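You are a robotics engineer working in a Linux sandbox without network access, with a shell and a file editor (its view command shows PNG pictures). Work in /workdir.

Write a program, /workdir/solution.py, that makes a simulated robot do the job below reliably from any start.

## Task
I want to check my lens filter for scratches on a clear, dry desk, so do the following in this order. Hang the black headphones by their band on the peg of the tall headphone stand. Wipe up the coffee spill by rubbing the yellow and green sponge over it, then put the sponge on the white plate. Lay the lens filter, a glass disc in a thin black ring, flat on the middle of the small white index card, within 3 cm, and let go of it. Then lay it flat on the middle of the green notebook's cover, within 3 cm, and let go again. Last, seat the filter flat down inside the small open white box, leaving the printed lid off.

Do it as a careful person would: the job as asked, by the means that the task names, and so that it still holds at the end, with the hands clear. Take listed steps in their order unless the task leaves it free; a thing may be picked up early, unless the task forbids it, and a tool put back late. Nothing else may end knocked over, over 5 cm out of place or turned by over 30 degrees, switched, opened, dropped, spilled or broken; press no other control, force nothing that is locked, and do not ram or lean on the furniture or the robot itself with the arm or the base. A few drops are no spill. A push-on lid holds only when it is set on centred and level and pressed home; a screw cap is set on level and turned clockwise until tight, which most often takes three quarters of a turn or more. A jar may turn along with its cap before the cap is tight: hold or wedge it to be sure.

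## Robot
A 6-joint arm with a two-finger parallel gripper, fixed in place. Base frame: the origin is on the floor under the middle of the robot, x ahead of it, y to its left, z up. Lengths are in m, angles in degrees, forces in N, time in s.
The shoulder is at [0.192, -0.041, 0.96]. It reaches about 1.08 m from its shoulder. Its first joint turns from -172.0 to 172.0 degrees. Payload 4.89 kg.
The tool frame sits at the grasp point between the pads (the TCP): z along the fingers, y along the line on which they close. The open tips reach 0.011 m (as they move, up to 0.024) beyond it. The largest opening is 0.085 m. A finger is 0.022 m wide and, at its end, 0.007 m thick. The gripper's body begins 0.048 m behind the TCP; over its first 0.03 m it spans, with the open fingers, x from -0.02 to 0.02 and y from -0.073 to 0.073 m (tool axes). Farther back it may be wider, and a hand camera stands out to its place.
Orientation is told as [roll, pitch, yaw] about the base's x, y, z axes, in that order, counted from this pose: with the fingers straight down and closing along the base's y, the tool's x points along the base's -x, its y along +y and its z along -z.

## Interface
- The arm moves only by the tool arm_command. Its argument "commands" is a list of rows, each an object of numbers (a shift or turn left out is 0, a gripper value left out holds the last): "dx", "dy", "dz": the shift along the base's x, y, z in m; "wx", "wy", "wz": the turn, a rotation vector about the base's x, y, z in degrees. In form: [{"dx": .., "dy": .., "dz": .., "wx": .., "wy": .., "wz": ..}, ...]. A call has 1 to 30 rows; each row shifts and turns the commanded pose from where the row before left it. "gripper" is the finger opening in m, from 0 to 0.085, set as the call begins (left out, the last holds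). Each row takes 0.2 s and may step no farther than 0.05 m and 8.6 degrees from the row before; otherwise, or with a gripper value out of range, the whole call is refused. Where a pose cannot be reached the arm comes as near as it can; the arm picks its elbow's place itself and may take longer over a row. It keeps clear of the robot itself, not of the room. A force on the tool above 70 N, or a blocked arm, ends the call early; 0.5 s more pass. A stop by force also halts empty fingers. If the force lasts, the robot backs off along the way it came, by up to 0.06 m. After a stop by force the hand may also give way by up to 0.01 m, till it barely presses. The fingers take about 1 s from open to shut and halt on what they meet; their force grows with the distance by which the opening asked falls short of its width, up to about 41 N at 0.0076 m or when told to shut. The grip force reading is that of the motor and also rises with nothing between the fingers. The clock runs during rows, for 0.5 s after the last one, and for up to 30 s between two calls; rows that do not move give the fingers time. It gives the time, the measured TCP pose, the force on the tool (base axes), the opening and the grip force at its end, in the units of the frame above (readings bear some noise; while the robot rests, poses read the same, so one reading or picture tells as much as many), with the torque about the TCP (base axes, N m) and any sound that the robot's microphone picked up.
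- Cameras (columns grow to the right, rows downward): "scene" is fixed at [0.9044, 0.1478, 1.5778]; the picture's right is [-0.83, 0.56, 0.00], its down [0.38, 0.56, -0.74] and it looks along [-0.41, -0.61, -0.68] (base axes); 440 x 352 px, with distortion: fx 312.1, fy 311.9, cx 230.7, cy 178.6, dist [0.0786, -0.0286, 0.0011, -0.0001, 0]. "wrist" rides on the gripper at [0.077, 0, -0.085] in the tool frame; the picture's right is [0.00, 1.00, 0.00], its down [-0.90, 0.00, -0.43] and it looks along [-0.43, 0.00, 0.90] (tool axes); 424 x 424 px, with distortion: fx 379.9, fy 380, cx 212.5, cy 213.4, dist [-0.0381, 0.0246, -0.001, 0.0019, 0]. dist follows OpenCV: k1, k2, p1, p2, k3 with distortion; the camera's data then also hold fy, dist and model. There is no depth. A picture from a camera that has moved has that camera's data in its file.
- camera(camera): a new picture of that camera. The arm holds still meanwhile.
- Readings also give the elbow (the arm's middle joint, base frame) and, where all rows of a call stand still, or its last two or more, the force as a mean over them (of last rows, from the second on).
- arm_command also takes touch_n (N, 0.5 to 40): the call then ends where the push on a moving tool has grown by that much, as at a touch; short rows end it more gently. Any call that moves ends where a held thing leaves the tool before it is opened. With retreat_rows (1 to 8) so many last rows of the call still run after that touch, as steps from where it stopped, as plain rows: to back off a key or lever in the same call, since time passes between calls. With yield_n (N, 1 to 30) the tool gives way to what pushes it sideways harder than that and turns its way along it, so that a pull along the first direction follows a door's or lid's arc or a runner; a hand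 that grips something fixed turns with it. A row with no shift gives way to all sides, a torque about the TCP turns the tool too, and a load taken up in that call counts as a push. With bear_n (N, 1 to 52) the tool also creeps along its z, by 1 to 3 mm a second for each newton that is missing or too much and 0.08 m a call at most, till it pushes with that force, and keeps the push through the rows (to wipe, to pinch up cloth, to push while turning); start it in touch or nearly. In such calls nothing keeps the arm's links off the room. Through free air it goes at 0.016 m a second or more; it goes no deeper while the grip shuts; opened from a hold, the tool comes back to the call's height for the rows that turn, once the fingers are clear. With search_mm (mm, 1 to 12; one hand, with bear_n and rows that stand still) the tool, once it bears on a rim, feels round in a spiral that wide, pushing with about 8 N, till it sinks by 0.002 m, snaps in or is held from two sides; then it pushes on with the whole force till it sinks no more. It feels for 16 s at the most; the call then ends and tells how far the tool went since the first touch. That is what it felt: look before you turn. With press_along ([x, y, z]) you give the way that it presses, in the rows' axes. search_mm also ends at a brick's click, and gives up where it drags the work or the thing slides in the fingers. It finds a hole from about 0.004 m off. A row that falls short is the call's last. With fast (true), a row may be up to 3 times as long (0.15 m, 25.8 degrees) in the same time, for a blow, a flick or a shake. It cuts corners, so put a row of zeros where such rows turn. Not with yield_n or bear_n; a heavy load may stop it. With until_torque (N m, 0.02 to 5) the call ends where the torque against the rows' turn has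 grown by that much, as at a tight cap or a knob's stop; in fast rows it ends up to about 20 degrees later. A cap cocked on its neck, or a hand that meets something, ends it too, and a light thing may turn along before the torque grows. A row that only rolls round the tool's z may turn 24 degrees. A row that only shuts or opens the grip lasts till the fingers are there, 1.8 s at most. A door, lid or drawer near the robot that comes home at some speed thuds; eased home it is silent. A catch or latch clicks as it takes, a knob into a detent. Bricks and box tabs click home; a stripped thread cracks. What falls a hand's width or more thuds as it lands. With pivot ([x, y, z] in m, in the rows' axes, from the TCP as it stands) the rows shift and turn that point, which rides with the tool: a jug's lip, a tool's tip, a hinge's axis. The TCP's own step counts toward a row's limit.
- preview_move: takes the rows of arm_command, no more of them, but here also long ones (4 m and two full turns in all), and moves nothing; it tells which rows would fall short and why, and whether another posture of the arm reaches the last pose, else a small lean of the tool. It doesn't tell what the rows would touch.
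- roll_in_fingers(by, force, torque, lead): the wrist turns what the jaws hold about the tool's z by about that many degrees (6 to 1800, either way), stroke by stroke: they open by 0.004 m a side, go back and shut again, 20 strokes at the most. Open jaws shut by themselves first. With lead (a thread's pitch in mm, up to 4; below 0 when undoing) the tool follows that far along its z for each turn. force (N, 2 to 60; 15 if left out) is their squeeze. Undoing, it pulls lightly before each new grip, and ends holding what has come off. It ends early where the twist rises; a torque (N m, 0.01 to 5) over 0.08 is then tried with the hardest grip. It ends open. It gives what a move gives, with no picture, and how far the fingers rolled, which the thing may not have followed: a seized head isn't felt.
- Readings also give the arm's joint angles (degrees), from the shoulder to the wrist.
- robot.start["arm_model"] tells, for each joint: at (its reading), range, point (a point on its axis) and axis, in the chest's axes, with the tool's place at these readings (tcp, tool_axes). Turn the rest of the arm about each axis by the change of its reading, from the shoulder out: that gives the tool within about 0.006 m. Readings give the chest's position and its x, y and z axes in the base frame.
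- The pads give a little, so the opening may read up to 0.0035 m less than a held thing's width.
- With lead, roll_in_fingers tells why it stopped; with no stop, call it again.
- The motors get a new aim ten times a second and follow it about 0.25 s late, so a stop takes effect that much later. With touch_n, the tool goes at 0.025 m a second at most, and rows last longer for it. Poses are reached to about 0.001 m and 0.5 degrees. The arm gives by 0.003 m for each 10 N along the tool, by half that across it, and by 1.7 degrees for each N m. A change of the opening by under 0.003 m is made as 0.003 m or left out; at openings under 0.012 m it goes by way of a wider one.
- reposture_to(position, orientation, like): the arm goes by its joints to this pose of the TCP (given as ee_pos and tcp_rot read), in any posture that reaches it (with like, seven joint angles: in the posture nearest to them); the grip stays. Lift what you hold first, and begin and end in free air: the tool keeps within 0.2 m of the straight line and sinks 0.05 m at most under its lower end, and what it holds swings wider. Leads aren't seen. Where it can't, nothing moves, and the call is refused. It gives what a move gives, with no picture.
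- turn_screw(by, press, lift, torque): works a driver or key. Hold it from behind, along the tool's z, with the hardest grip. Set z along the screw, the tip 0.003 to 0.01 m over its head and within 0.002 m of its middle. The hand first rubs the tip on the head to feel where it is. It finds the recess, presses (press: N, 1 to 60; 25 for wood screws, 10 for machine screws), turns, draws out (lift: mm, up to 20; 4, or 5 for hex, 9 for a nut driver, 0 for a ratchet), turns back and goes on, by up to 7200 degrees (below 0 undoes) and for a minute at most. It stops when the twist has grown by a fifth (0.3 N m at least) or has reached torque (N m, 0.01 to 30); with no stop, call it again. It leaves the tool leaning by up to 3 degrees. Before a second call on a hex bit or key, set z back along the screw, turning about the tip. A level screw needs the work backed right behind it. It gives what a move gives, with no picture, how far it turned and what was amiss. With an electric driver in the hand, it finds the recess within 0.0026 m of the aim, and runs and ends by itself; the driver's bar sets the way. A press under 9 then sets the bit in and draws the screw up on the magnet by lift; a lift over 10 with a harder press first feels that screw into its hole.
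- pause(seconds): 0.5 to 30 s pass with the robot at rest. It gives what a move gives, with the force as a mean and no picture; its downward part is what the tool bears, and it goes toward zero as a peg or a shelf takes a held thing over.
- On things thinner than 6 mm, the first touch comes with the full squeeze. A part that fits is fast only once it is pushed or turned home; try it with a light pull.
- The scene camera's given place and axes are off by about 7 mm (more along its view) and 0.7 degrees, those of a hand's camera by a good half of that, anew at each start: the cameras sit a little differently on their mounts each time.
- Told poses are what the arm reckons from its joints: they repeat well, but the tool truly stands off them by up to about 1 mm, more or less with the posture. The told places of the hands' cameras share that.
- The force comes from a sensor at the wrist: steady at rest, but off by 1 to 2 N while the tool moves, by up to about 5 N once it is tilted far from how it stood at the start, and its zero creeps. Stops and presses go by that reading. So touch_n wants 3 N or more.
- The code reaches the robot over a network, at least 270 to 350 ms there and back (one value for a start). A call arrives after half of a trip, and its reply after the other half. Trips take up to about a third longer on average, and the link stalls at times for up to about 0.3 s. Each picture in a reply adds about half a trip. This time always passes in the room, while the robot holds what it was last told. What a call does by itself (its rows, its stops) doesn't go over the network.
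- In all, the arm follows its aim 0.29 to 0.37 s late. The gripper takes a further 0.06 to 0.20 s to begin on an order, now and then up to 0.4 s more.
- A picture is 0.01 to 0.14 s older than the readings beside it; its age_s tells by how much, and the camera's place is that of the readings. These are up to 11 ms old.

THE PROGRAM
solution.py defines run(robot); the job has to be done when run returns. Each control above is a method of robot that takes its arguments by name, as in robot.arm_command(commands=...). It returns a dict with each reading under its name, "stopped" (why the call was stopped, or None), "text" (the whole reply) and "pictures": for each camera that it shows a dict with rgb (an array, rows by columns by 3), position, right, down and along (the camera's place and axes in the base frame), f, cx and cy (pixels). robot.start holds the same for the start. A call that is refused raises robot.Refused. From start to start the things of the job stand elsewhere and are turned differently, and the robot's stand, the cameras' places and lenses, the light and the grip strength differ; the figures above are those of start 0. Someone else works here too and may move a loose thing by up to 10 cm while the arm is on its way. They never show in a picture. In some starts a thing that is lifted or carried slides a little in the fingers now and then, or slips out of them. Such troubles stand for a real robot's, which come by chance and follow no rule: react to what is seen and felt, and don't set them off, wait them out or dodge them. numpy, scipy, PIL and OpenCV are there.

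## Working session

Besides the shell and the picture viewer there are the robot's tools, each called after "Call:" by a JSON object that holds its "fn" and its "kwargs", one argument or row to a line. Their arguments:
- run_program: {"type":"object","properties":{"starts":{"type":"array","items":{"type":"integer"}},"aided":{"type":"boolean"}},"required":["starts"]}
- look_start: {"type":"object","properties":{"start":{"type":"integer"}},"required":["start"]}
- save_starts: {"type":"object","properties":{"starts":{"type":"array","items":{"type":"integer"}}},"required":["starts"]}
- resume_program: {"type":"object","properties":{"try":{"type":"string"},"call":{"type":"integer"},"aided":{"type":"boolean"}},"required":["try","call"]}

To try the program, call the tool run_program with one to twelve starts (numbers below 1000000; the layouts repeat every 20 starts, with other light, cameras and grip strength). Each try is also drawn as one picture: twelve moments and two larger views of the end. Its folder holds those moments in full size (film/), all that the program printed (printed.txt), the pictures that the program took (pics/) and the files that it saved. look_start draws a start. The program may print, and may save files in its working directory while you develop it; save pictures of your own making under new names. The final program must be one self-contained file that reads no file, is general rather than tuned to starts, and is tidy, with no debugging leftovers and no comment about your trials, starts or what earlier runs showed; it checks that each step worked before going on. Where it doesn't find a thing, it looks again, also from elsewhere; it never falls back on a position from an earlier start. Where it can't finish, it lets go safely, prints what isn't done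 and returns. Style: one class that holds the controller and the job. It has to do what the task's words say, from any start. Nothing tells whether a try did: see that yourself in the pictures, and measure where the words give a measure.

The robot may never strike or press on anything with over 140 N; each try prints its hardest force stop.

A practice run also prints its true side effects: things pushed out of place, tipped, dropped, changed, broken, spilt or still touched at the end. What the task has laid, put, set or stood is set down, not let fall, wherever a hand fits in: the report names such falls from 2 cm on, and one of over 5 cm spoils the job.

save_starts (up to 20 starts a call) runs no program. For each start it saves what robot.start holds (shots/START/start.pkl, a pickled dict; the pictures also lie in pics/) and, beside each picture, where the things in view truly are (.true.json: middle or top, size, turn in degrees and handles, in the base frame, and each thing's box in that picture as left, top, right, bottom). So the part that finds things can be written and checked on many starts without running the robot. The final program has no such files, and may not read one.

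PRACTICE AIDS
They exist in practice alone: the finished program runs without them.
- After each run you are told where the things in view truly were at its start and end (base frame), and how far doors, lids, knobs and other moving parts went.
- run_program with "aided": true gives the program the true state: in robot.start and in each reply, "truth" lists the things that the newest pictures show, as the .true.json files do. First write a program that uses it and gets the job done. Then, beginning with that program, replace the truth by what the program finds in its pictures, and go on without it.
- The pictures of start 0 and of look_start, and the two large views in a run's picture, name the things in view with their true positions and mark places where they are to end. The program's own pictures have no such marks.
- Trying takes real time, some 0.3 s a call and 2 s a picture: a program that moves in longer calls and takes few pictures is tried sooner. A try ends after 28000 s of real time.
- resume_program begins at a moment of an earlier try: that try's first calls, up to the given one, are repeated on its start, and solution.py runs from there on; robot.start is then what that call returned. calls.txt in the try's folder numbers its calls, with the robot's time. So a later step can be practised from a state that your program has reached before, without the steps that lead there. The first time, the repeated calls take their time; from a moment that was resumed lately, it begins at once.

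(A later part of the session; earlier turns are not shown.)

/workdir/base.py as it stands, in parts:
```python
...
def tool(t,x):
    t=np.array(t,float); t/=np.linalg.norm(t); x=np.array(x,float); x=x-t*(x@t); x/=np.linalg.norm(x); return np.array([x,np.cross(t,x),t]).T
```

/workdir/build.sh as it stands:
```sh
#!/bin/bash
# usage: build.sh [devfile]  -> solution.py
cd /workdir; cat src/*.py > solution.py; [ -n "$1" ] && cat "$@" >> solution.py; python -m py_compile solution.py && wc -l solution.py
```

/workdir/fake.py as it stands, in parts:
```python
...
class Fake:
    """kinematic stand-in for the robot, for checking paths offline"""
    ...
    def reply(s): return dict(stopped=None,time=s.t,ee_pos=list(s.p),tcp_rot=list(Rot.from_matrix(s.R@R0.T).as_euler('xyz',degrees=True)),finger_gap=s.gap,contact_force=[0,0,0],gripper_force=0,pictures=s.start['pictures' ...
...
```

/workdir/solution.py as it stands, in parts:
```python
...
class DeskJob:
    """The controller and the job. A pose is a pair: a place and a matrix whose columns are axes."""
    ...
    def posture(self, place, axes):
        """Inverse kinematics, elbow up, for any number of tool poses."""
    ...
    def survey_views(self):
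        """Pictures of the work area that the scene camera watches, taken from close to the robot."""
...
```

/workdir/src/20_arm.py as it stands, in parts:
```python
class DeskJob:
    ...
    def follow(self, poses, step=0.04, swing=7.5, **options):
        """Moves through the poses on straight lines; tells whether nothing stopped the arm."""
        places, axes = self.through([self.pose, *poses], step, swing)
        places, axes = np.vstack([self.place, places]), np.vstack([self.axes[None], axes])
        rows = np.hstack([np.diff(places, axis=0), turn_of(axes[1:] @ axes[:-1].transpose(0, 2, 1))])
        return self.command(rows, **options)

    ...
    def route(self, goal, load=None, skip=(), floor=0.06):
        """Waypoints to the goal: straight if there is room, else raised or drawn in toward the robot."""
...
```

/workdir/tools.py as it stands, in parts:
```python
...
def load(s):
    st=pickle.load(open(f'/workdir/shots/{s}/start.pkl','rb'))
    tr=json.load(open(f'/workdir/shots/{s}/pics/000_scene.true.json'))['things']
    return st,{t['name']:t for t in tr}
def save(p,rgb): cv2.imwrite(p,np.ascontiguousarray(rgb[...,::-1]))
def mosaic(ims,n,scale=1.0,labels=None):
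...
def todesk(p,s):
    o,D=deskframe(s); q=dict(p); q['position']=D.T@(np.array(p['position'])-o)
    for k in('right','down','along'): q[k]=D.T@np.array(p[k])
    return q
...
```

Call:
{"fn": "run_program", "kwargs": {
  "starts": [20,21,22,23,24,25,26,27,28,29],
  "aided": true
}}

```text
start 20: the program ran to its end; ended at 34 s after 21 calls; force stops 0; side effects: sponge was laid on the spill, not wiped over it; picture: runs/006_start20/film.png
truly, at the start (base frame, m): headphones middle [0.219, -0.965, 0.802], turned -135.0 degrees; headphone stand top [0.704, -0.648, 1.036], turned -135.0 degrees; sponge middle [0.743, -0.219, 0.776]; side plate middle [0.842, -0.459, 0.77], turned -135.0 degrees; lens filter middle [0.163, -0.714, 0.763], turned -135.0 degrees; index card middle [0.424, -0.735, 0.761], turned -135.0 degrees; notebook middle [0.46, -0.53, 0.766], turned -135.0 degrees; lens box top [0.276, -0.629, 0.764], turned -135.0 degrees
truly, at the end (base frame, m): headphones middle [0.219, -0.965, 0.802], turned -135.0 degrees; headphone stand top [0.704, -0.648, 1.036], turned -135.0 degrees; sponge middle [0.743, -0.219, 0.776]; side plate middle [0.842, -0.459, 0.77], turned -135.0 degrees; lens filter middle [0.163, -0.714, 0.763], turned -135.0 degrees; index card middle [0.424, -0.735, 0.761], turned -135.0 degrees; notebook middle [0.46, -0.53, 0.766], turned -135.0 degrees; lens box top [0.276, -0.629, 0.764], turned -135.0 degrees
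10 33.1

start 21: the program ran to its end; ended at 37 s after 21 calls; force stops 0; side effects: sponge was laid on the spill, not wiped over it; picture: runs/006_start21/film.png
truly, at the start (base frame, m): headphones middle [0.29, -0.824, 0.802], turned -135.0 degrees; headphone stand top [0.775, -0.506, 1.036], turned -135.0 degrees; sponge middle [0.793, -0.045, 0.776]; side plate middle [0.854, -0.313, 0.77], turned -37.0 degrees; lens filter middle [0.31, -0.599, 0.763], turned -82.0 degrees; index card middle [0.495, -0.594, 0.761], turned -135.0 degrees; notebook middle [0.505, -0.336, 0.766], turned -62.0 degrees; lens box top [0.414, -0.523, 0.764], turned 132.0 degrees
truly, at the end (base frame, m): headphones middle [0.29, -0.824, 0.802], turned -135.0 degrees; headphone stand top [0.775, -0.506, 1.036], turned -135.0 degrees; sponge middle [0.793, -0.045, 0.776]; side plate middle [0.854, -0.313, 0.77], turned -37.0 degrees; lens filter middle [0.31, -0.599, 0.763], turned -82.0 degrees; index card middle [0.495, -0.594, 0.761], turned -135.0 degrees; notebook middle [0.505, -0.336, 0.766], turned -62.0 degrees; lens box top [0.414, -0.523, 0.764], turned 132.0 degrees
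10 36.0

start 22: the program ran to its end; ended at 34 s after 22 calls; force stops 0; side effects: sponge was laid on the spill, not wiped over it; picture: runs/006_start22/film.png
truly, at the start (base frame, m): headphones middle [0.113, -0.859, 0.802], turned -135.0 degrees; headphone stand top [0.598, -0.542, 1.036], turned -135.0 degrees; sponge middle [0.574, -0.137, 0.776]; side plate middle [0.672, -0.317, 0.77], turned -47.0 degrees; lens filter middle [0.017, -0.642, 0.763], turned 127.0 degrees; index card middle [0.276, -0.59, 0.761], turned 100.0 degrees; notebook middle [0.395, -0.391, 0.766], turned 72.0 degrees; lens box top [0.151, -0.472, 0.764], turned -158.0 degrees; filter box middle [0.151, -0.472, 0.775], turned -158.0 degrees; tab key middle [-0.076, -0.744, 0.79], slid to -0.0 (shut 0.0, open 0.004); caps lock key middle [-0.093, -0.736, 0.788], slid to -0.0 (shut 0.0, open 0.004); shift key middle [-0.111, -0.73, 0.787], slid to -0.0 (shut 0.0, open 0.004)
truly, at the end (base frame, m): headphones middle [0.113, -0.859, 0.802], turned -135.0 degrees; headphone stand top [0.598, -0.542, 1.036], turned -135.0 degrees; sponge middle [0.574, -0.137, 0.776]; side plate middle [0.672, -0.317, 0.77], turned -47.0 degrees; index card middle [0.276, -0.59, 0.761], turned 100.0 degrees; notebook middle [0.395, -0.391, 0.766], turned 72.0 degrees; lens box top [0.151, -0.472, 0.764], turned -158.0 degrees
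truly, parts that move: tab key slides from 0 (shut) to 4 (open) mm: -0 at the start, -0 to -0 on the way, -0 at the end; caps lock key slides from 0 (shut) to 4 (open) mm: -0 at the start, -0 to -0 on the way, -0 at the end; shift key slides from 0 (shut) to 4 (open) mm: -0 at the start, -0 to -0 on the way, -0 at the end; microphone turns from -90 (shut) to 90 (open) degrees: -0 at the start, -0 to -0 on the way, -0 at the end; escape key slides from 0 (shut) to 4 (open) mm: -0 at the start, -0 to -0 on the way, -0 at the end; backtick key slides from 0 (shut) to 4 (open) mm: -0 at the start, -0 to -0 on the way, -0 at the end; one key slides from 0 (shut) to 4 (open) mm: -0 at the start, -0 to -0 on the way, -0 at the end; control key slides from 0 (shut) to 4 (open) mm: -0 at the start, -0 to -0 on the way, -0 at the end
10 33.1

start 23: the program ran to its end; ended at 34 s after 21 calls; force stops 0; side effects: sponge was laid on the spill, not wiped over it; picture: runs/006_start23/film.png
truly, at the start (base frame, m): headphones middle [0.113, -0.93, 0.802], turned -135.0 degrees; headphone stand top [0.598, -0.612, 1.036], turned -135.0 degrees; sponge middle [0.709, -0.138, 0.776]; side plate middle [0.709, -0.438, 0.77], turned 145.0 degrees; lens filter middle [0.084, -0.684, 0.763], turned 118.0 degrees; index card middle [0.318, -0.7, 0.761], turned -135.0 degrees; notebook middle [0.384, -0.517, 0.766], turned 138.0 degrees; lens box top [0.224, -0.636, 0.764], turned -123.0 degrees
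truly, at the end (base frame, m): headphones middle [0.113, -0.93, 0.802], turned -135.0 degrees; headphone stand top [0.598, -0.612, 1.036], turned -135.0 degrees; sponge middle [0.709, -0.138, 0.776]; side plate middle [0.709, -0.438, 0.77], turned 145.0 degrees; lens filter middle [0.084, -0.684, 0.763], turned 118.0 degrees; index card middle [0.318, -0.7, 0.761], turned -135.0 degrees; notebook middle [0.384, -0.517, 0.766], turned 138.0 degrees; lens box top [0.224, -0.636, 0.764], turned -123.0 degrees
10 32.5

start 24: the program ran to its end; ended at 33 s after 21 calls; force stops 0; side effects: sponge was laid on the spill, not wiped over it; picture: runs/006_start24/film.png
truly, at the start (base frame, m): headphones middle [0.149, -0.824, 0.802], turned -135.0 degrees; headphone stand top [0.634, -0.506, 1.036], turned -135.0 degrees; sponge middle [0.598, -0.032, 0.776]; side plate middle [0.771, -0.318, 0.77], turned -135.0 degrees; lens filter middle [0.033, -0.63, 0.763], turned -58.0 degrees; index card middle [0.309, -0.532, 0.761], turned -126.0 degrees; notebook middle [0.418, -0.343, 0.766], turned -30.0 degrees; lens box top [0.187, -0.478, 0.764], turned 27.0 degrees
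truly, at the end (base frame, m): headphones middle [0.149, -0.824, 0.802], turned -135.0 degrees; headphone stand top [0.634, -0.506, 1.036], turned -135.0 degrees; sponge middle [0.598, -0.032, 0.776]; side plate middle [0.771, -0.318, 0.77], turned -135.0 degrees; lens filter middle [0.033, -0.63, 0.763], turned -58.0 degrees; index card middle [0.309, -0.532, 0.761], turned -126.0 degrees; notebook middle [0.418, -0.343, 0.766], turned -30.0 degrees; lens box top [0.187, -0.478, 0.764], turned 27.0 degrees; filter box middle [0.187, -0.478, 0.775], turned 27.0 degrees
10 32.1

start 25: the program ran to its end; ended at 35 s after 21 calls; force stops 0; side effects: sponge was laid on the spill, not wiped over it; picture: runs/006_start25/film.png
truly, at the start (base frame, m): headphones middle [0.29, -0.895, 0.802], turned -135.0 degrees; headphone stand top [0.775, -0.577, 1.036], turned -135.0 degrees; sponge middle [0.839, -0.027, 0.776]; side plate middle [0.912, -0.389, 0.77], turned -135.0 degrees; lens filter middle [0.218, -0.655, 0.763], turned -15.0 degrees; index card middle [0.477, -0.646, 0.761], turned -85.0 degrees; notebook middle [0.554, -0.513, 0.766], turned -134.0 degrees; lens box top [0.334, -0.514, 0.764], turned -8.0 degrees
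truly, at the end (base frame, m): headphones middle [0.29, -0.895, 0.802], turned -135.0 degrees; headphone stand top [0.775, -0.577, 1.036], turned -135.0 degrees; sponge middle [0.839, -0.027, 0.776]; side plate middle [0.912, -0.389, 0.77], turned -135.0 degrees; lens filter middle [0.218, -0.655, 0.763], turned -15.0 degrees; index card middle [0.477, -0.646, 0.761], turned -85.0 degrees; notebook middle [0.554, -0.513, 0.766], turned -134.0 degrees; lens box top [0.334, -0.514, 0.764], turned -8.0 degrees; filter box middle [0.334, -0.514, 0.775], turned -8.0 degrees
10 33.4

start 26: the program ran to its end; ended at 34 s after 21 calls; force stops 0; side effects: sponge was laid on the spill, not wiped over it; picture: runs/006_start26/film.png
truly, at the start (base frame, m): headphones middle [0.149, -0.895, 0.802], turned -135.0 degrees; headphone stand top [0.634, -0.577, 1.036], turned -135.0 degrees; sponge middle [0.737, -0.124, 0.776]; side plate middle [0.738, -0.387, 0.77], turned 141.0 degrees; lens filter middle [0.088, -0.618, 0.763], turned 30.0 degrees; index card middle [0.333, -0.685, 0.761], turned -79.0 degrees; notebook middle [0.335, -0.438, 0.766], turned -134.0 degrees; lens box top [0.214, -0.542, 0.764], turned 66.0 degrees
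truly, at the end (base frame, m): headphones middle [0.149, -0.895, 0.802], turned -135.0 degrees; headphone stand top [0.634, -0.577, 1.036], turned -135.0 degrees; sponge middle [0.737, -0.124, 0.776]; side plate middle [0.738, -0.387, 0.77], turned 141.0 degrees; lens filter middle [0.088, -0.618, 0.763], turned 30.0 degrees; index card middle [0.333, -0.685, 0.761], turned -79.0 degrees; notebook middle [0.335, -0.438, 0.766], turned -134.0 degrees; lens box top [0.214, -0.542, 0.764], turned 66.0 degrees; filter box middle [0.214, -0.542, 0.775], turned 66.0 degrees
10 32.7

start 27: the program ran to its end; ended at 40 s after 21 calls; force stops 0; side effects: sponge was laid on the spill, not wiped over it; picture: runs/006_start27/film.png
truly, at the start (base frame, m): headphones middle [0.184, -0.859, 0.802], turned -135.0 degrees; headphone stand top [0.669, -0.542, 1.036], turned -135.0 degrees; sponge middle [0.639, -0.054, 0.776]; side plate middle [0.782, -0.383, 0.77], turned 130.0 degrees; lens filter middle [0.155, -0.602, 0.763], turned -43.0 degrees; index card middle [0.369, -0.642, 0.761], turned 119.0 degrees; notebook middle [0.504, -0.45, 0.766], turned -61.0 degrees; lens box top [0.291, -0.495, 0.764], turned -51.0 degrees
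truly, at the end (base frame, m): headphones middle [0.184, -0.859, 0.802], turned -135.0 degrees; headphone stand top [0.669, -0.542, 1.036], turned -135.0 degrees; sponge middle [0.639, -0.054, 0.776]; side plate middle [0.782, -0.383, 0.77], turned 130.0 degrees; lens filter middle [0.155, -0.602, 0.763], turned -43.0 degrees; index card middle [0.369, -0.642, 0.761], turned 119.0 degrees; notebook middle [0.504, -0.45, 0.766], turned -61.0 degrees; lens box top [0.291, -0.495, 0.764], turned -51.0 degrees
10 38.6

start 28: the program ran to its end; ended at 38 s after 21 calls; force stops 0; side effects: sponge was laid on the spill, not wiped over it; picture: runs/006_start28/film.png
truly, at the start (base frame, m): headphones middle [0.255, -0.789, 0.802], turned -135.0 degrees; headphone stand top [0.74, -0.471, 1.036], turned -135.0 degrees; sponge middle [0.904, -0.006, 0.776]; side plate middle [0.881, -0.319, 0.77], turned 47.0 degrees; lens filter middle [0.166, -0.548, 0.763], turned -165.0 degrees; index card middle [0.369, -0.59, 0.761], turned 136.0 degrees; notebook middle [0.516, -0.377, 0.766], turned 58.0 degrees; lens box top [0.293, -0.39, 0.764], turned 40.0 degrees; filter box middle [0.293, -0.39, 0.775], turned 40.0 degrees
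truly, at the end (base frame, m): headphones middle [0.255, -0.789, 0.802], turned -135.0 degrees; headphone stand top [0.74, -0.471, 1.036], turned -135.0 degrees; sponge middle [0.904, -0.006, 0.776]; side plate middle [0.881, -0.319, 0.77], turned 47.0 degrees; index card middle [0.369, -0.59, 0.761], turned 136.0 degrees; notebook middle [0.516, -0.377, 0.766], turned 58.0 degrees
truly, parts that move: microphone turns from -90 (shut) to 90 (open) degrees: -0 at the start, -0 to -0 on the way, -0 at the end
10 37.0

start 29: the program ran to its end; ended at 36 s after 22 calls; force stops 0; side effects: sponge was laid on the spill, not wiped over it; picture: runs/006_start29/film.png
truly, at the start (base frame, m): headphones middle [0.286, -0.779, 0.803], turned 131.0 degrees; headphone stand top [0.669, -0.542, 1.036], turned -135.0 degrees; sponge middle [0.651, -0.097, 0.776]; side plate middle [0.77, -0.341, 0.77], turned 133.0 degrees; lens filter middle [0.138, -0.581, 0.763], turned -63.0 degrees; index card middle [0.389, -0.629, 0.761], turned -135.0 degrees; notebook middle [0.506, -0.399, 0.766], turned 59.0 degrees; lens box top [0.209, -0.496, 0.764], turned 148.0 degrees; microphone middle [-0.268, -0.726, 1.199], turned to -0.0 degrees (shut -90.0, open 90.0)
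truly, at the end (base frame, m): headphones middle [0.286, -0.779, 0.803], turned 131.0 degrees; headphone stand top [0.669, -0.542, 1.036], turned -135.0 degrees; sponge middle [0.651, -0.097, 0.776]; side plate middle [0.77, -0.341, 0.77], turned 133.0 degrees; lens filter middle [0.138, -0.581, 0.763], turned -63.0 degrees; index card middle [0.389, -0.629, 0.761], turned -135.0 degrees; notebook middle [0.506, -0.399, 0.766], turned 59.0 degrees; lens box top [0.209, -0.496, 0.764], turned 148.0 degrees
truly, parts that move: microphone turns from -90 (shut) to 90 (open) degrees: -0 at the start, -0 to -0 on the way, -0 at the end
10 35.0
```

Call:
{"fn": "run_program", "kwargs": {
  "starts": [30,31,32,33,34,35,36,37,38,39],
  "aided": true
}}

```text
start 30: the program ran to its end; ended at 32 s after 21 calls; force stops 0; side effects: sponge was laid on the spill, not wiped over it; picture: runs/007_start30/film.png
truly, at the start (base frame, m): headphones middle [0.149, -0.753, 0.802], turned -135.0 degrees; headphone stand top [0.634, -0.435, 1.036], turned -135.0 degrees; sponge middle [0.688, 0.062, 0.776]; side plate middle [0.717, -0.212, 0.77], turned 142.0 degrees; lens filter middle [0.069, -0.486, 0.763], turned -66.0 degrees; index card middle [0.292, -0.534, 0.761], turned -167.0 degrees; notebook middle [0.408, -0.282, 0.766], turned -164.0 degrees; lens box top [0.192, -0.383, 0.764], turned 101.0 degrees
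truly, at the end (base frame, m): headphones middle [0.149, -0.753, 0.802], turned -135.0 degrees; headphone stand top [0.634, -0.435, 1.036], turned -135.0 degrees; sponge middle [0.688, 0.062, 0.776]; side plate middle [0.717, -0.212, 0.77], turned 142.0 degrees; lens filter middle [0.069, -0.486, 0.763], turned -66.0 degrees; index card middle [0.292, -0.534, 0.761], turned -167.0 degrees; notebook middle [0.408, -0.282, 0.766], turned -164.0 degrees; lens box top [0.192, -0.383, 0.764], turned 101.0 degrees; filter box middle [0.192, -0.383, 0.775], turned 101.0 degrees; backtick key middle [-0.022, -0.644, 0.792], slid to -0.0 (shut 0.0, open 0.004); escape key middle [-0.002, -0.657, 0.795], slid to -0.0 (shut 0.0, open 0.004); tab key middle [-0.04, -0.638, 0.79], slid to -0.0 (shut 0.0, open 0.004); caps lock key middle [-0.057, -0.63, 0.788], slid to -0.0 (shut 0.0, open 0.004); control key middle [-0.086, -0.605, 0.785], slid to -0.0 (shut 0.0, open 0.004); one key middle [-0.032, -0.66, 0.792], slid to -0.0 (shut 0.0, open 0.004); shift key middle [-0.076, -0.623, 0.787], slid to -0.0 (shut 0.0, open 0.004)
truly, parts that move: backtick key slides from 0 (shut) to 4 (open) mm: -0 at the start, -0 to -0 on the way, -0 at the end; escape key slides from 0 (shut) to 4 (open) mm: -0 at the start, -0 to -0 on the way, -0 at the end; tab key slides from 0 (shut) to 4 (open) mm: -0 at the start, -0 to -0 on the way, -0 at the end; caps lock key slides from 0 (shut) to 4 (open) mm: -0 at the start, -0 to -0 on the way, -0 at the end; control key slides from 0 (shut) to 4 (open) mm: -0 at the start, -0 to -0 on the way, -0 at the end; shift key slides from 0 (shut) to 4 (open) mm: -0 at the start, -0 to -0 on the way, -0 at the end; one key slides from 0 (shut) to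 4 (open) mm: -0 at the start, -0 to -0 on the way, -0 at the end
10 30.6

start 31: the program ran to its end; ended at 36 s after 21 calls; force stops 0; side effects: sponge was laid on the spill, not wiped over it; picture: runs/007_start31/film.png
truly, at the start (base frame, m): headphones middle [0.149, -0.824, 0.802], turned -135.0 degrees; headphone stand top [0.634, -0.506, 1.036], turned -135.0 degrees; sponge middle [0.657, -0.008, 0.776]; side plate middle [0.738, -0.336, 0.77], turned 133.0 degrees; lens filter middle [0.04, -0.615, 0.763], turned 54.0 degrees; index card middle [0.354, -0.594, 0.761], turned -135.0 degrees; notebook middle [0.457, -0.399, 0.766], turned 110.0 degrees; lens box top [0.233, -0.549, 0.764], turned 89.0 degrees; filter box middle [0.233, -0.549, 0.775], turned 89.0 degrees
truly, at the end (base frame, m): headphones middle [0.149, -0.824, 0.802], turned -135.0 degrees; headphone stand top [0.634, -0.506, 1.036], turned -135.0 degrees; sponge middle [0.657, -0.008, 0.776]; side plate middle [0.738, -0.336, 0.77], turned 133.0 degrees; lens filter middle [0.04, -0.615, 0.763], turned 54.0 degrees; index card middle [0.354, -0.594, 0.761], turned -135.0 degrees; notebook middle [0.457, -0.399, 0.766], turned 110.0 degrees; lens box top [0.233, -0.549, 0.764], turned 89.0 degrees
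truly, parts that move: escape key slides from 0 (shut) to 4 (open) mm: -0 at the start, -0 to -0 on the way, -0 at the end
10 35.0

start 32: the program ran to its end; ended at 35 s after 22 calls; force stops 0; side effects: sponge was laid on the spill, not wiped over it; picture: runs/007_start32/film.png
truly, at the start (base frame, m): headphones middle [0.149, -0.965, 0.802], turned -135.0 degrees; headphone stand top [0.634, -0.648, 1.036], turned -135.0 degrees; sponge middle [0.606, -0.186, 0.776]; side plate middle [0.754, -0.465, 0.77], turned -44.0 degrees; lens filter middle [0.062, -0.751, 0.763], turned 117.0 degrees; index card middle [0.335, -0.7, 0.761], turned -120.0 degrees; notebook middle [0.393, -0.481, 0.766], turned 47.0 degrees; lens box top [0.233, -0.572, 0.764], turned 110.0 degrees; filter box middle [0.233, -0.572, 0.775], turned 110.0 degrees
truly, at the end (base frame, m): headphones middle [0.149, -0.965, 0.802], turned -135.0 degrees; headphone stand top [0.634, -0.648, 1.036], turned -135.0 degrees; sponge middle [0.606, -0.186, 0.776]; side plate middle [0.754, -0.465, 0.77], turned -44.0 degrees; lens filter middle [0.062, -0.751, 0.763], turned 117.0 degrees; index card middle [0.335, -0.7, 0.761], turned -120.0 degrees; notebook middle [0.393, -0.481, 0.766], turned 47.0 degrees; lens box top [0.233, -0.572, 0.764], turned 110.0 degrees
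10 34.1

start 33: the program ran to its end; ended at 36 s after 21 calls; force stops 0; side effects: sponge was laid on the spill, not wiped over it; picture: runs/007_start33/film.png
truly, at the start (base frame, m): headphones middle [0.184, -0.859, 0.802], turned -135.0 degrees; headphone stand top [0.669, -0.542, 1.036], turned -135.0 degrees; sponge middle [0.782, -0.08, 0.776]; side plate middle [0.829, -0.407, 0.77], turned 47.0 degrees; lens filter middle [0.151, -0.583, 0.763], turned 114.0 degrees; index card middle [0.287, -0.659, 0.761], turned -45.0 degrees; notebook middle [0.436, -0.453, 0.766], turned -131.0 degrees; lens box top [0.254, -0.498, 0.764], turned -81.0 degrees; filter box middle [0.254, -0.498, 0.775], turned -81.0 degrees; escape key middle [0.034, -0.763, 0.795], slid to -0.0 (shut 0.0, open 0.004); backtick key middle [0.014, -0.751, 0.792], slid to -0.0 (shut 0.0, open 0.004); microphone middle [-0.268, -0.726, 1.199], turned to -0.0 degrees (shut -90.0, open 90.0)
truly, at the end (base frame, m): headphones middle [0.184, -0.859, 0.802], turned -135.0 degrees; headphone stand top [0.669, -0.542, 1.036], turned -135.0 degrees; sponge middle [0.782, -0.08, 0.776]; side plate middle [0.829, -0.407, 0.77], turned 47.0 degrees; lens filter middle [0.151, -0.583, 0.763], turned 114.0 degrees; index card middle [0.287, -0.659, 0.761], turned -45.0 degrees; notebook middle [0.436, -0.453, 0.766], turned -131.0 degrees; lens box top [0.254, -0.498, 0.764], turned -81.0 degrees
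truly, parts that move: escape key slides from 0 (shut) to 4 (open) mm: -0 at the start, -0 to -0 on the way, -0 at the end; backtick key slides from 0 (shut) to 4 (open) mm: -0 at the start, -0 to -0 on the way, -0 at the end; microphone turns from -90 (shut) to 90 (open) degrees: -0 at the start, -0 to -0 on the way, -0 at the end; tab key slides from 0 (shut) to 4 (open) mm: -0 at the start, -0 to -0 on the way, -0 at the end; one key slides from 0 (shut) to 4 (open) mm: -0 at the start, -0 to -0 on the way, -0 at the end; function one key slides from 0 (shut) to 4 (open) mm: -0 at the start, -0 to -0 on the way, -0 at the end; q key slides from 0 (shut) to 4 (open) mm: -0 at the start, -0 to -0 on the way, -0 at the end
10 34.9

start 34: the program ran to its end; ended at 35 s after 22 calls; force stops 0; side effects: sponge was laid on the spill, not wiped over it; picture: runs/007_start34/film.png
truly, at the start (base frame, m): headphones middle [0.078, -0.895, 0.802], turned -135.0 degrees; headphone stand top [0.563, -0.577, 1.036], turned -135.0 degrees; sponge middle [0.601, -0.148, 0.776]; side plate middle [0.7, -0.389, 0.77], turned -135.0 degrees; lens filter middle [0.021, -0.643, 0.763], turned -135.0 degrees; index card middle [0.283, -0.665, 0.761], turned -135.0 degrees; notebook middle [0.318, -0.46, 0.766], turned -135.0 degrees; lens box top [0.134, -0.559, 0.764], turned -135.0 degrees; filter box middle [0.134, -0.559, 0.775], turned -135.0 degrees
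truly, at the end (base frame, m): headphones middle [0.078, -0.895, 0.802], turned -135.0 degrees; headphone stand top [0.563, -0.577, 1.036], turned -135.0 degrees; sponge middle [0.601, -0.148, 0.776]; side plate middle [0.7, -0.389, 0.77], turned -135.0 degrees; lens filter middle [0.021, -0.643, 0.763], turned -135.0 degrees; index card middle [0.283, -0.665, 0.761], turned -135.0 degrees; notebook middle [0.318, -0.46, 0.766], turned -135.0 degrees; lens box top [0.134, -0.559, 0.764], turned -135.0 degrees
10 34.3

start 35: the program ran to its end; ended at 37 s after 21 calls; force stops 0; side effects: sponge was laid on the spill, not wiped over it; picture: runs/007_start35/film.png
truly, at the start (base frame, m): headphones middle [0.637, -0.578, 0.802], turned -90.0 degrees; headphone stand top [0.756, -0.01, 1.036], turned -90.0 degrees; sponge middle [0.439, 0.451, 0.776]; side plate middle [0.682, 0.192, 0.77], turned -96.0 degrees; lens filter middle [0.365, -0.529, 0.763], turned 92.0 degrees; index card middle [0.601, -0.304, 0.761], turned 79.0 degrees; notebook middle [0.572, -0.074, 0.766], turned 172.0 degrees; lens box top [0.476, -0.272, 0.764], turned 177.0 degrees
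truly, at the end (base frame, m): headphones middle [0.637, -0.578, 0.802], turned -90.0 degrees; headphone stand top [0.756, -0.01, 1.036], turned -90.0 degrees; sponge middle [0.439, 0.451, 0.776]; side plate middle [0.682, 0.192, 0.77], turned -96.0 degrees; lens filter middle [0.365, -0.529, 0.763], turned 92.0 degrees; index card middle [0.601, -0.304, 0.761], turned 79.0 degrees; notebook middle [0.572, -0.074, 0.766], turned 172.0 degrees; lens box top [0.476, -0.272, 0.764], turned 177.0 degrees; microphone middle [0.224, -0.803, 1.199], turned to -0.0 degrees (shut -90.0, open 90.0); control key middle [0.367, -0.639, 0.785], slid to -0.0 (shut 0.0, open 0.004); caps lock key middle [0.405, -0.636, 0.788], slid to -0.0 (shut 0.0, open 0.004); shift key middle [0.387, -0.645, 0.787], slid to -0.0 (shut 0.0, open 0.004); tab key middle [0.423, -0.63, 0.79], slid to -0.0 (shut 0.0, open 0.004); backtick key middle [0.44, -0.621, 0.792], slid to -0.0 (shut 0.0, open 0.004); escape key middle [0.463, -0.616, 0.795], slid to -0.0 (shut 0.0, open 0.004); meta key middle [0.371, -0.662, 0.785], slid to -0.0 (shut 0.0, open 0.004)
truly, parts that move: microphone turns from -90 (shut) to 90 (open) degrees: -0 at the start, -0 to -0 on the way, -0 at the end; control key slides from 0 (shut) to 4 (open) mm: -0 at the start, -0 to -0 on the way, -0 at the end; caps lock key slides from 0 (shut) to 4 (open) mm: -0 at the start, -0 to -0 on the way, -0 at the end; shift key slides from 0 (shut) to 4 (open) mm: -0 at the start, -0 to -0 on the way, -0 at the end; tab key slides from 0 (shut) to 4 (open) mm: -0 at the start, -0 to -0 on the way, -0 at the end; backtick key slides from 0 (shut) to 4 (open) mm: -0 at the start, -0 to -0 on the way, -0 at the end; escape key slides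 from 0 (shut) to 4 (open) mm: -0 at the start, -0 to -0 on the way, -0 at the end; meta key slides from 0 (shut) to 4 (open) mm: -0 at the start, -0 to -0 on the way, -0 at the end
10 35.8

start 36: the program ran to its end; ended at 39 s after 22 calls; force stops 0; side effects: sponge was laid on the spill, not wiped over it; picture: runs/007_start36/film.png
truly, at the start (base frame, m): headphones middle [0.184, -0.789, 0.802], turned -135.0 degrees; headphone stand top [0.669, -0.471, 1.036], turned -135.0 degrees; sponge middle [0.788, -0.061, 0.776]; side plate middle [0.759, -0.295, 0.77], turned 129.0 degrees; lens filter middle [0.069, -0.594, 0.765], turned 22.0 degrees; index card middle [0.324, -0.543, 0.761], turned -103.0 degrees; notebook middle [0.404, -0.319, 0.766], turned -129.0 degrees; lens box top [0.207, -0.46, 0.764], turned -152.0 degrees
truly, at the end (base frame, m): headphones middle [0.184, -0.789, 0.802], turned -135.0 degrees; headphone stand top [0.669, -0.471, 1.036], turned -135.0 degrees; sponge middle [0.788, -0.061, 0.776]; side plate middle [0.759, -0.295, 0.77], turned 129.0 degrees; lens filter middle [0.069, -0.594, 0.765], turned 22.0 degrees; index card middle [0.324, -0.543, 0.761], turned -103.0 degrees; notebook middle [0.404, -0.319, 0.766], turned -129.0 degrees; lens box top [0.207, -0.46, 0.764], turned -152.0 degrees
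truly, parts that move: microphone turns from -90 (shut) to 90 (open) degrees: -0 at the start, -0 to -0 on the way, -0 at the end; backtick key slides from 0 (shut) to 4 (open) mm: -0 at the start, -0 to -0 on the way, -0 at the end; tab key slides from 0 (shut) to 4 (open) mm: -0 at the start, -0 to -0 on the way, -0 at the end; control key slides from 0 (shut) to 4 (open) mm: -0 at the start, -0 to -0 on the way, -0 at the end; caps lock key slides from 0 (shut) to 4 (open) mm: -0 at the start, -0 to -0 on the way, -0 at the end
10 37.6

start 37: the program ran to its end; ended at 39 s after 21 calls; force stops 0; side effects: sponge was laid on the spill, not wiped over it; picture: runs/007_start37/film.png
truly, at the start (base frame, m): headphones middle [0.113, -0.93, 0.802], turned -135.0 degrees; headphone stand top [0.598, -0.612, 1.036], turned -135.0 degrees; sponge middle [0.636, -0.184, 0.776]; side plate middle [0.735, -0.424, 0.77], turned -135.0 degrees; lens filter middle [0.057, -0.679, 0.763], turned -135.0 degrees; index card middle [0.318, -0.7, 0.761], turned -135.0 degrees; notebook middle [0.354, -0.495, 0.766], turned -135.0 degrees; lens box top [0.17, -0.594, 0.764], turned -135.0 degrees
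truly, at the end (base frame, m): headphones middle [0.113, -0.93, 0.802], turned -135.0 degrees; headphone stand top [0.598, -0.612, 1.036], turned -135.0 degrees; sponge middle [0.636, -0.184, 0.776]; side plate middle [0.735, -0.424, 0.77], turned -135.0 degrees; lens filter middle [0.057, -0.679, 0.763], turned -135.0 degrees; index card middle [0.318, -0.7, 0.761], turned -135.0 degrees; notebook middle [0.354, -0.495, 0.766], turned -135.0 degrees; lens box top [0.17, -0.594, 0.764], turned -135.0 degrees
10 37.6

start 38: the program ran to its end; ended at 35 s after 21 calls; force stops 0; side effects: sponge was laid on the spill, not wiped over it; picture: runs/007_start38/film.png
truly, at the start (base frame, m): headphones middle [0.184, -1.001, 0.802], turned -135.0 degrees; headphone stand top [0.669, -0.683, 1.036], turned -135.0 degrees; sponge middle [0.713, -0.183, 0.776]; side plate middle [0.784, -0.532, 0.77], turned 134.0 degrees; lens filter middle [0.118, -0.784, 0.765], turned -42.0 degrees; index card middle [0.345, -0.789, 0.761], turned 146.0 degrees; notebook middle [0.444, -0.561, 0.766], turned 78.0 degrees; lens box top [0.272, -0.672, 0.764], turned -111.0 degrees
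truly, at the end (base frame, m): headphones middle [0.184, -1.001, 0.802], turned -135.0 degrees; headphone stand top [0.669, -0.683, 1.036], turned -135.0 degrees; sponge middle [0.713, -0.183, 0.776]; side plate middle [0.784, -0.532, 0.77], turned 134.0 degrees; lens filter middle [0.118, -0.784, 0.765], turned -42.0 degrees; index card middle [0.345, -0.789, 0.761], turned 146.0 degrees; notebook middle [0.444, -0.561, 0.766], turned 78.0 degrees; lens box top [0.272, -0.672, 0.764], turned -111.0 degrees
10 33.0

start 39: the program ran to its end; ended at 36 s after 22 calls; force stops 0; side effects: sponge was laid on the spill, not wiped over it; picture: runs/007_start39/film.png
truly, at the start (base frame, m): headphones middle [0.219, -0.965, 0.802], turned -135.0 degrees; headphone stand top [0.704, -0.648, 1.036], turned -135.0 degrees; sponge middle [0.647, -0.197, 0.776]; side plate middle [0.813, -0.462, 0.77], turned 136.0 degrees; lens filter middle [0.299, -0.736, 0.763], turned -156.0 degrees; index card middle [0.424, -0.735, 0.761], turned -135.0 degrees; notebook middle [0.413, -0.472, 0.766], turned -48.0 degrees; lens box top [0.315, -0.621, 0.764], turned 133.0 degrees
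truly, at the end (base frame, m): headphones middle [0.219, -0.965, 0.802], turned -135.0 degrees; headphone stand top [0.704, -0.648, 1.036], turned -135.0 degrees; sponge middle [0.647, -0.197, 0.776]; side plate middle [0.813, -0.462, 0.77], turned 136.0 degrees; lens filter middle [0.299, -0.736, 0.763], turned -156.0 degrees; index card middle [0.424, -0.735, 0.761], turned -135.0 degrees; notebook middle [0.413, -0.472, 0.766], turned -48.0 degrees; lens box top [0.315, -0.621, 0.764], turned 133.0 degrees
10 35.2
```

```bash
cd /workdir; cat >> tools.py <<'E'
import glob
def survey(n):
    f=sorted(glob.glob(f'/workdir/runs/*_start{n}/survey.pkl'))[-1]
    return pickle.load(open(f,'rb'))
E
python -c "
from tools import *
d=survey(20)
save('tmp/a.png',mosaic([v.rgb for v in d['views']]+[d['scene']['pictures']['scene']['rgb']],4,1.0,range(11)))
"
```

```text
(no output)
```

View /workdir/tmp/a.png

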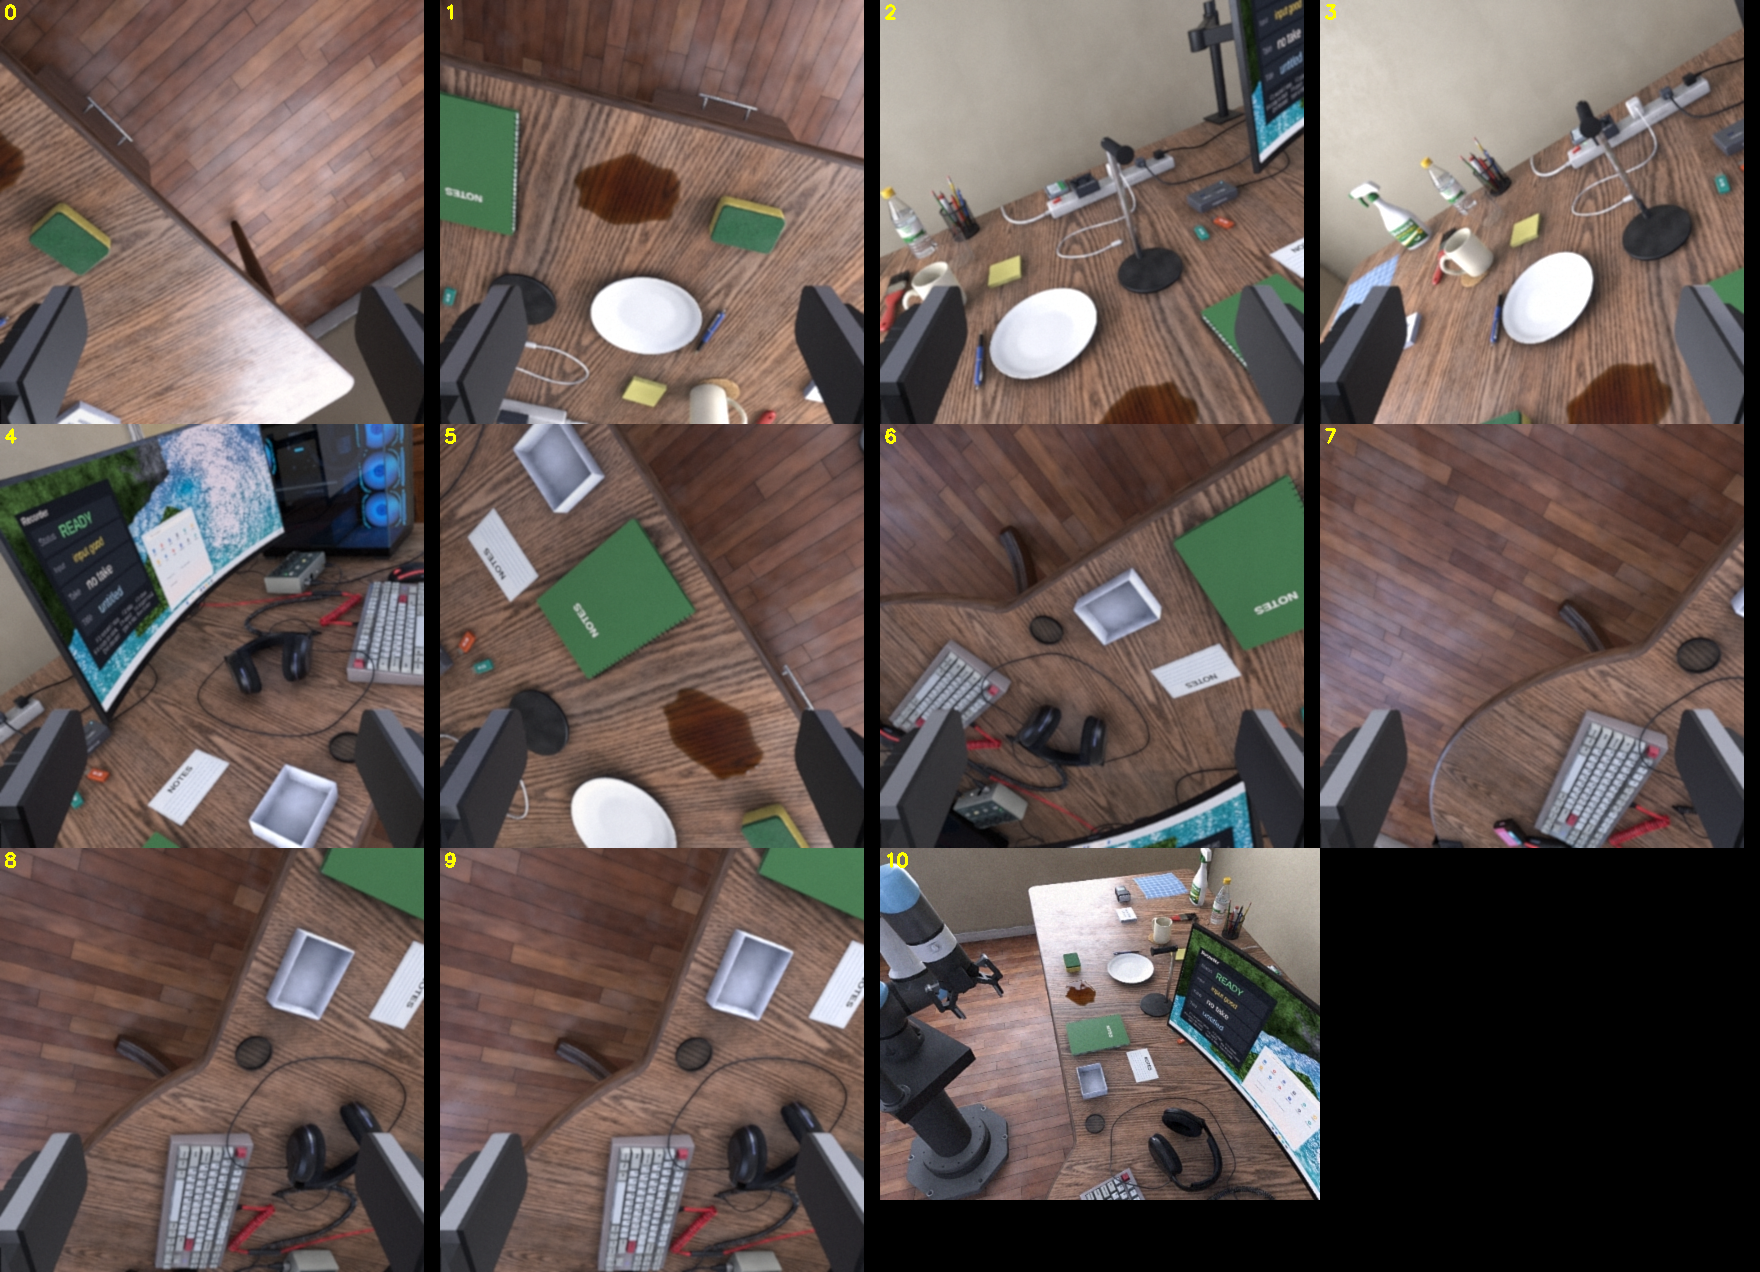

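```bash
cd /workdir; cut -c1-260 runs/006_start20/calls.txt | tail -8; python -c "
from tools import *
for n in range(20,40):
    d=survey(n); v=d['views']; print(n,[int(np.linalg.norm(a.place-b.place)*1000+np.linalg.norm(a.axes-b.axes)*100) for a,b in zip(v,v[1:])], np.round(todesk(d['start']['pictures']['scene'],n)['position'],2))
"
```

```text
14 26.6 s camera
15 29.0 s arm_command
16 29.3 s camera
17 31.4 s arm_command
18 31.7 s camera
19 33.1 s arm_command
20 33.5 s camera
21 34.1 s camera
20 [101, 270, 260, 134, 192, 200, 254, 60, 2] [ 0.89 -0.4   1.72]
21 [0, 126, 253, 198, 189, 135, 257, 270, 102] [-0.54 -0.05  1.76]
22 [0, 2, 270, 198, 189, 133, 257, 271, 101] [-0.42 -0.49  1.82]
23 [101, 269, 260, 134, 189, 197, 253, 1, 3] [0.67 0.09 1.85]
24 [101, 271, 262, 134, 191, 198, 251, 33, 0] [-0.5   0.14  1.69]
25 [101, 269, 259, 134, 190, 198, 252, 99, 3] [ 0.78 -0.47  1.83]
26 [100, 270, 262, 134, 191, 200, 253, 60, 0] [ 0.85 -0.42  1.78]
27 [192, 100, 252, 198, 189, 133, 258, 270, 102] [ 0.84 -0.79  1.55]
28 [0, 254, 252, 198, 189, 133, 258, 270, 102] [-0.59 -0.52  1.82]
29 [0, 256, 253, 198, 193, 134, 260, 268, 100] [-0.76 -0.32  1.52]
30 [101, 270, 258, 134, 191, 196, 253, 37, 0] [-0.47  0.1   1.82]
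31 [0, 184, 252, 198, 190, 134, 260, 270, 102] [-0.65 -0.1   1.71]
32 [0, 5, 266, 198, 191, 135, 260, 270, 102] [-0.49 -0.15  1.79]
33 [0, 187, 253, 198, 189, 134, 258, 269, 99] [-0.8  -0.48  1.51]
34 [0, 354, 261, 198, 191, 134, 258, 270, 99] [-0.41 -0.01  1.85]
35 [100, 269, 260, 134, 192, 198, 252, 100, 227] [ 0.73 -0.15  1.9 ]
36 [0, 186, 252, 197, 190, 134, 258, 271, 101] [-0.59 -0.65  1.7 ]
37 [2, 240, 252, 198, 192, 134, 259, 269, 101] [ 0.94 -0.63  1.56]
38 [100, 270, 258, 134, 190, 198, 253, 29, 2] [-0.63 -0.44  1.73]
39 [0, 202, 253, 199, 190, 134, 261, 268, 102] [-0.47 -0.56  1.73]
```

```bash
cd /workdir; python -c "
from tools import *
import solution as S
from fake import *
for n in (20,23,21,34):
    d=survey(n); j=S.DeskJob(Fake(n)); print(n)
    for v in d['views']:
        print('  ',np.round(v.tool[0],3),j.posture(*v.tool).joints.round())
    r=Fake(n); j=S.DeskJob(r); vs=j.survey_views()
    for v in vs:
        print('  F',np.round(v.tool[0],3),j.posture(*v.tool).joints.round())
print(d['scene']['joint angles'], d['scene']['text'][:600])
" | head -50; cat runs/006_start20/printed.txt
```

```text
20
   [ 0.499 -0.112  1.174] [-38.  -9.  93.  82.  78. -45.]
   [ 0.486 -0.186  1.176] [-39. -10.  97.  94.  93.  -7.]
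   [ 0.471 -0.193  1.169] [ -23.   -0.  139.  223.  129. -159.]
   [ 0.384 -0.312  1.173] [ -87.  -24.  151.  203.   45. -155.]
   [ 0.312 -0.375  1.17 ] [ -52.    1.  138.  223.  134. -160.]
   [ 0.369 -0.32   1.163] [-54. -15. 107. 107. 107. -64.]
   [ 0.298 -0.39   1.185] [-68. -11.  98.  97. 105.  13.]
   [ 0.09  -0.449  1.176] [-97.  -9.  95.  90. 102.  11.]
   [ 0.113 -0.457  1.178] [-106.  -14.  100.   94.   79.    9.]
   [ 0.113 -0.457  1.178] [-107.  -13.  100.   94.   79.    9.]
  F [ 0.052 -0.524  1.175] [-133.  -14.  133.  165.   27.   90.]
  F [ 0.053 -0.467  1.177] [-123.  -16.  104.   93.   62.    7.]
  F [ 0.018 -0.449  1.176] [-106.   -9.   95.   91.  103.   12.]
  F [ 0.232 -0.424  1.187] [-77. -11.  98.  97. 104.  13.]
  F [ 0.313 -0.365  1.162] [-64. -15. 107. 108. 107. -64.]
  F [ 0.248 -0.411  1.169] [ -61.    1.  138.  223.  134. -160.]
  F [ 0.329 -0.359  1.174] [ -96.  -24.  151.  204.   45. -155.]
  F [ 0.434 -0.258  1.169] [ -32.   -0.  139.  222.  129. -159.]
  F [ 0.45  -0.253  1.176] [-48. -10.  97.  94.  93.  -7.]
  F [ 0.475 -0.181  1.175] [-48.  -9.  93.  81.  78. -45.]
23
   [ 0.459 -0.214  1.175] [-52.  -9.  93.  81.  78. -45.]
   [ 0.428 -0.284  1.176] [-52. -10.  97.  94.  94.  -7.]
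   [ 0.411 -0.289  1.168] [ -37.   -0.  139.  222.  129. -159.]
   [ 0.299 -0.38   1.174] [-101.  -24.  151.  204.   45. -155.]
   [ 0.213 -0.424  1.17 ] [ -66.    1.  138.  222.  134. -160.]
   [ 0.282 -0.384  1.162] [-68. -15. 107. 108. 107. -64.]
   [ 0.197 -0.436  1.187] [-82. -11.  98.  97. 104.  12.]
   [-0.019 -0.443  1.176] [-110.   -9.   95.   90.  103.   12.]
   [-0.018 -0.444  1.176] [-111.   -9.   95.   91.  102.   12.]
   [-0.018 -0.444  1.176] [-110.   -9.   95.   91.  102.   12.]
  F [ 0.131 -0.519  1.175] [-124.  -14.  133.  165.   27.   90.]
  F [ 0.124 -0.462  1.177] [-114.  -16.  104.   93.   62.    7.]
  F [ 0.086 -0.45   1.176] [-97.  -9.  95.  91. 103.  12.]
  F [ 0.294 -0.393  1.187] [-68. -11.  98.  97. 104.  13.]
  F [ 0.366 -0.322  1.162] [-55. -15. 107. 108. 107. -64.]
  F [ 0.308 -0.378  1.169] [ -52.    1.  138.  223.  134. -160.]
  F [ 0.381 -0.314  1.174] [ -87.  -24.  151.  204.   45. -155.]
  F [ 0.469 -0.199  1.169] [ -24.   -0.  139.  222.  129. -159.]
  F [ 0.484 -0.191  1.176] [-39. -10.  97.  94.  93.  -7.]
  F [ 0.497 -0.116  1.175] [-39.  -9.  93.  81.  78. -45.]
21
   [ 0.175 -0.472  1.186] [-106.  -19.  111.  112.   63.   -5.]
   [ 0.175 -0.472  1.186] [-106.  -20.  111.  112.   63.   -5.]
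   [ 0.107 -0.448  1.176] [-94.  -9.  95.  91. 103.  12.]
   [ 0.312 -0.381  1.186] [-66. -11.  98.  97. 105.  13.]
   [ 0.38  -0.308  1.162] [-52. -15. 107. 108. 106. -64.]
   [ 0.324 -0.366  1.168] [ -50.    2.  138.  223.  135. -160.]
   [ 0.395 -0.299  1.175] [ -84.  -24.  151.  204.   45. -155.]
10 33.1Traceback (most recent call last):
  File "<string>", line 12, in <module>
    print(d['scene']['joint angles'], d['scene']['text'][:600])
          ~~~~~~~~~~^^^^^^^^^^^^^^^^
KeyError: 'joint angles'
```

```bash
cd /workdir; cat > stub.py <<'E'

    def obstacle_points(self, skip=()): return self.clutter
    def travel(self, goal):
        r=self.route(goal)
        if r is None: return False
        ok=self.follow(r)
        if np.linalg.norm(self.place-goal[0])>0.003:
            print('SHORT',goal[0],self.posture(*goal).joints.round(),len(r),self.reply['text'])
        return ok
def run(robot):
    import pickle
    j=DeskJob(robot); v=j.survey_views(); print(len(v), j.reply['time'])
E
./build.sh stub.py
```

```text
353 solution.py
```

Call:
{"fn": "run_program", "kwargs": {
  "starts": [23],
  "aided": true
}}

```text
start 23: the program ran to its end; ended at 33 s after 20 calls; force stops 0; side effects: sponge was laid on the spill, not wiped over it; picture: runs/008_start23/film.png
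truly, at the start (base frame, m): headphones middle [0.113, -0.93, 0.802], turned -135.0 degrees; headphone stand top [0.598, -0.612, 1.036], turned -135.0 degrees; sponge middle [0.709, -0.138, 0.776]; side plate middle [0.709, -0.438, 0.77], turned 145.0 degrees; lens filter middle [0.084, -0.684, 0.763], turned 118.0 degrees; index card middle [0.318, -0.7, 0.761], turned -135.0 degrees; notebook middle [0.384, -0.517, 0.766], turned 138.0 degrees; lens box top [0.224, -0.636, 0.764], turned -123.0 degrees
truly, at the end (base frame, m): headphones middle [0.113, -0.93, 0.802], turned -135.0 degrees; headphone stand top [0.598, -0.612, 1.036], turned -135.0 degrees; sponge middle [0.709, -0.138, 0.776]; side plate middle [0.709, -0.438, 0.77], turned 145.0 degrees; lens filter middle [0.084, -0.684, 0.763], turned 118.0 degrees; index card middle [0.318, -0.7, 0.761], turned -135.0 degrees; notebook middle [0.384, -0.517, 0.766], turned 138.0 degrees; lens box top [0.224, -0.636, 0.764], turned -123.0 degrees
SHORT [ 0.01509416 -0.46424774  1.17729402] [-128.  -16.  104.   93.   62.    7.] 1 time: 30.6
ee_pos: [-0.0191, -0.4429, 1.1765]
tcp_rot: [-11.8, -6.7, -121.8]
contact_force: [0.4, 0.0, -0.5]
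moment: [0.03, 0.08, 0.01]
finger_gap: 0.0853
gripper_force: 0.0
joint angles: [-110.4, -8.9, 0.0, 95.3, 90.6, 102.9, 11.6]
elbow: [0.0892, 0.0589, 1.38]
out of reach, approached as far as the arm can: row 1 (row 1: the arm would meet the robot's body; short by 0.006 m and 6.0 degrees)
joints allow a turn about the tool's z of: [160.0, -180.0]
chest position: [0.0, 0.0001, 0.9599]
chest axes: [[1.0, 0.0, 0.0], [0.0, 1.0, 0.0], [0.0, 0.0, 1.0]]
SHORT [ 0.00885829 -0.52145662  1.17542908] [-137.  -14.  133.  165.   27.   90.] 1 time: 32.5
ee_pos: [-0.0185, -0.4438, 1.1764]
tcp_rot: [-11.3, -6.5, -122.3]
contact_force: [0.4, -0.1, 0.3]
moment: [0.03, 0.05, 0.02]
finger_gap: 0.0853
gripper_force: 0.0
joint angles: [-110.5, -8.7, 0.0, 95.1, 90.3, 102.4, 12.0]
elbow: [0.0891, 0.0579, 1.38]
out of reach, approached as far as the arm can: row 1 (row 1: the arm would meet the robot's body; short by 0.004 m and 6.0 degrees)
joints allow a turn about the tool's z of: [160.0, -180.0]
chest position: [0.0, 0.0001, 0.9599]
chest axes: [[1.0, 0.0, 0.0], [0.0, 1.0, 0.0], [0.0, 0.0, 1.0]]
10 32.5
```

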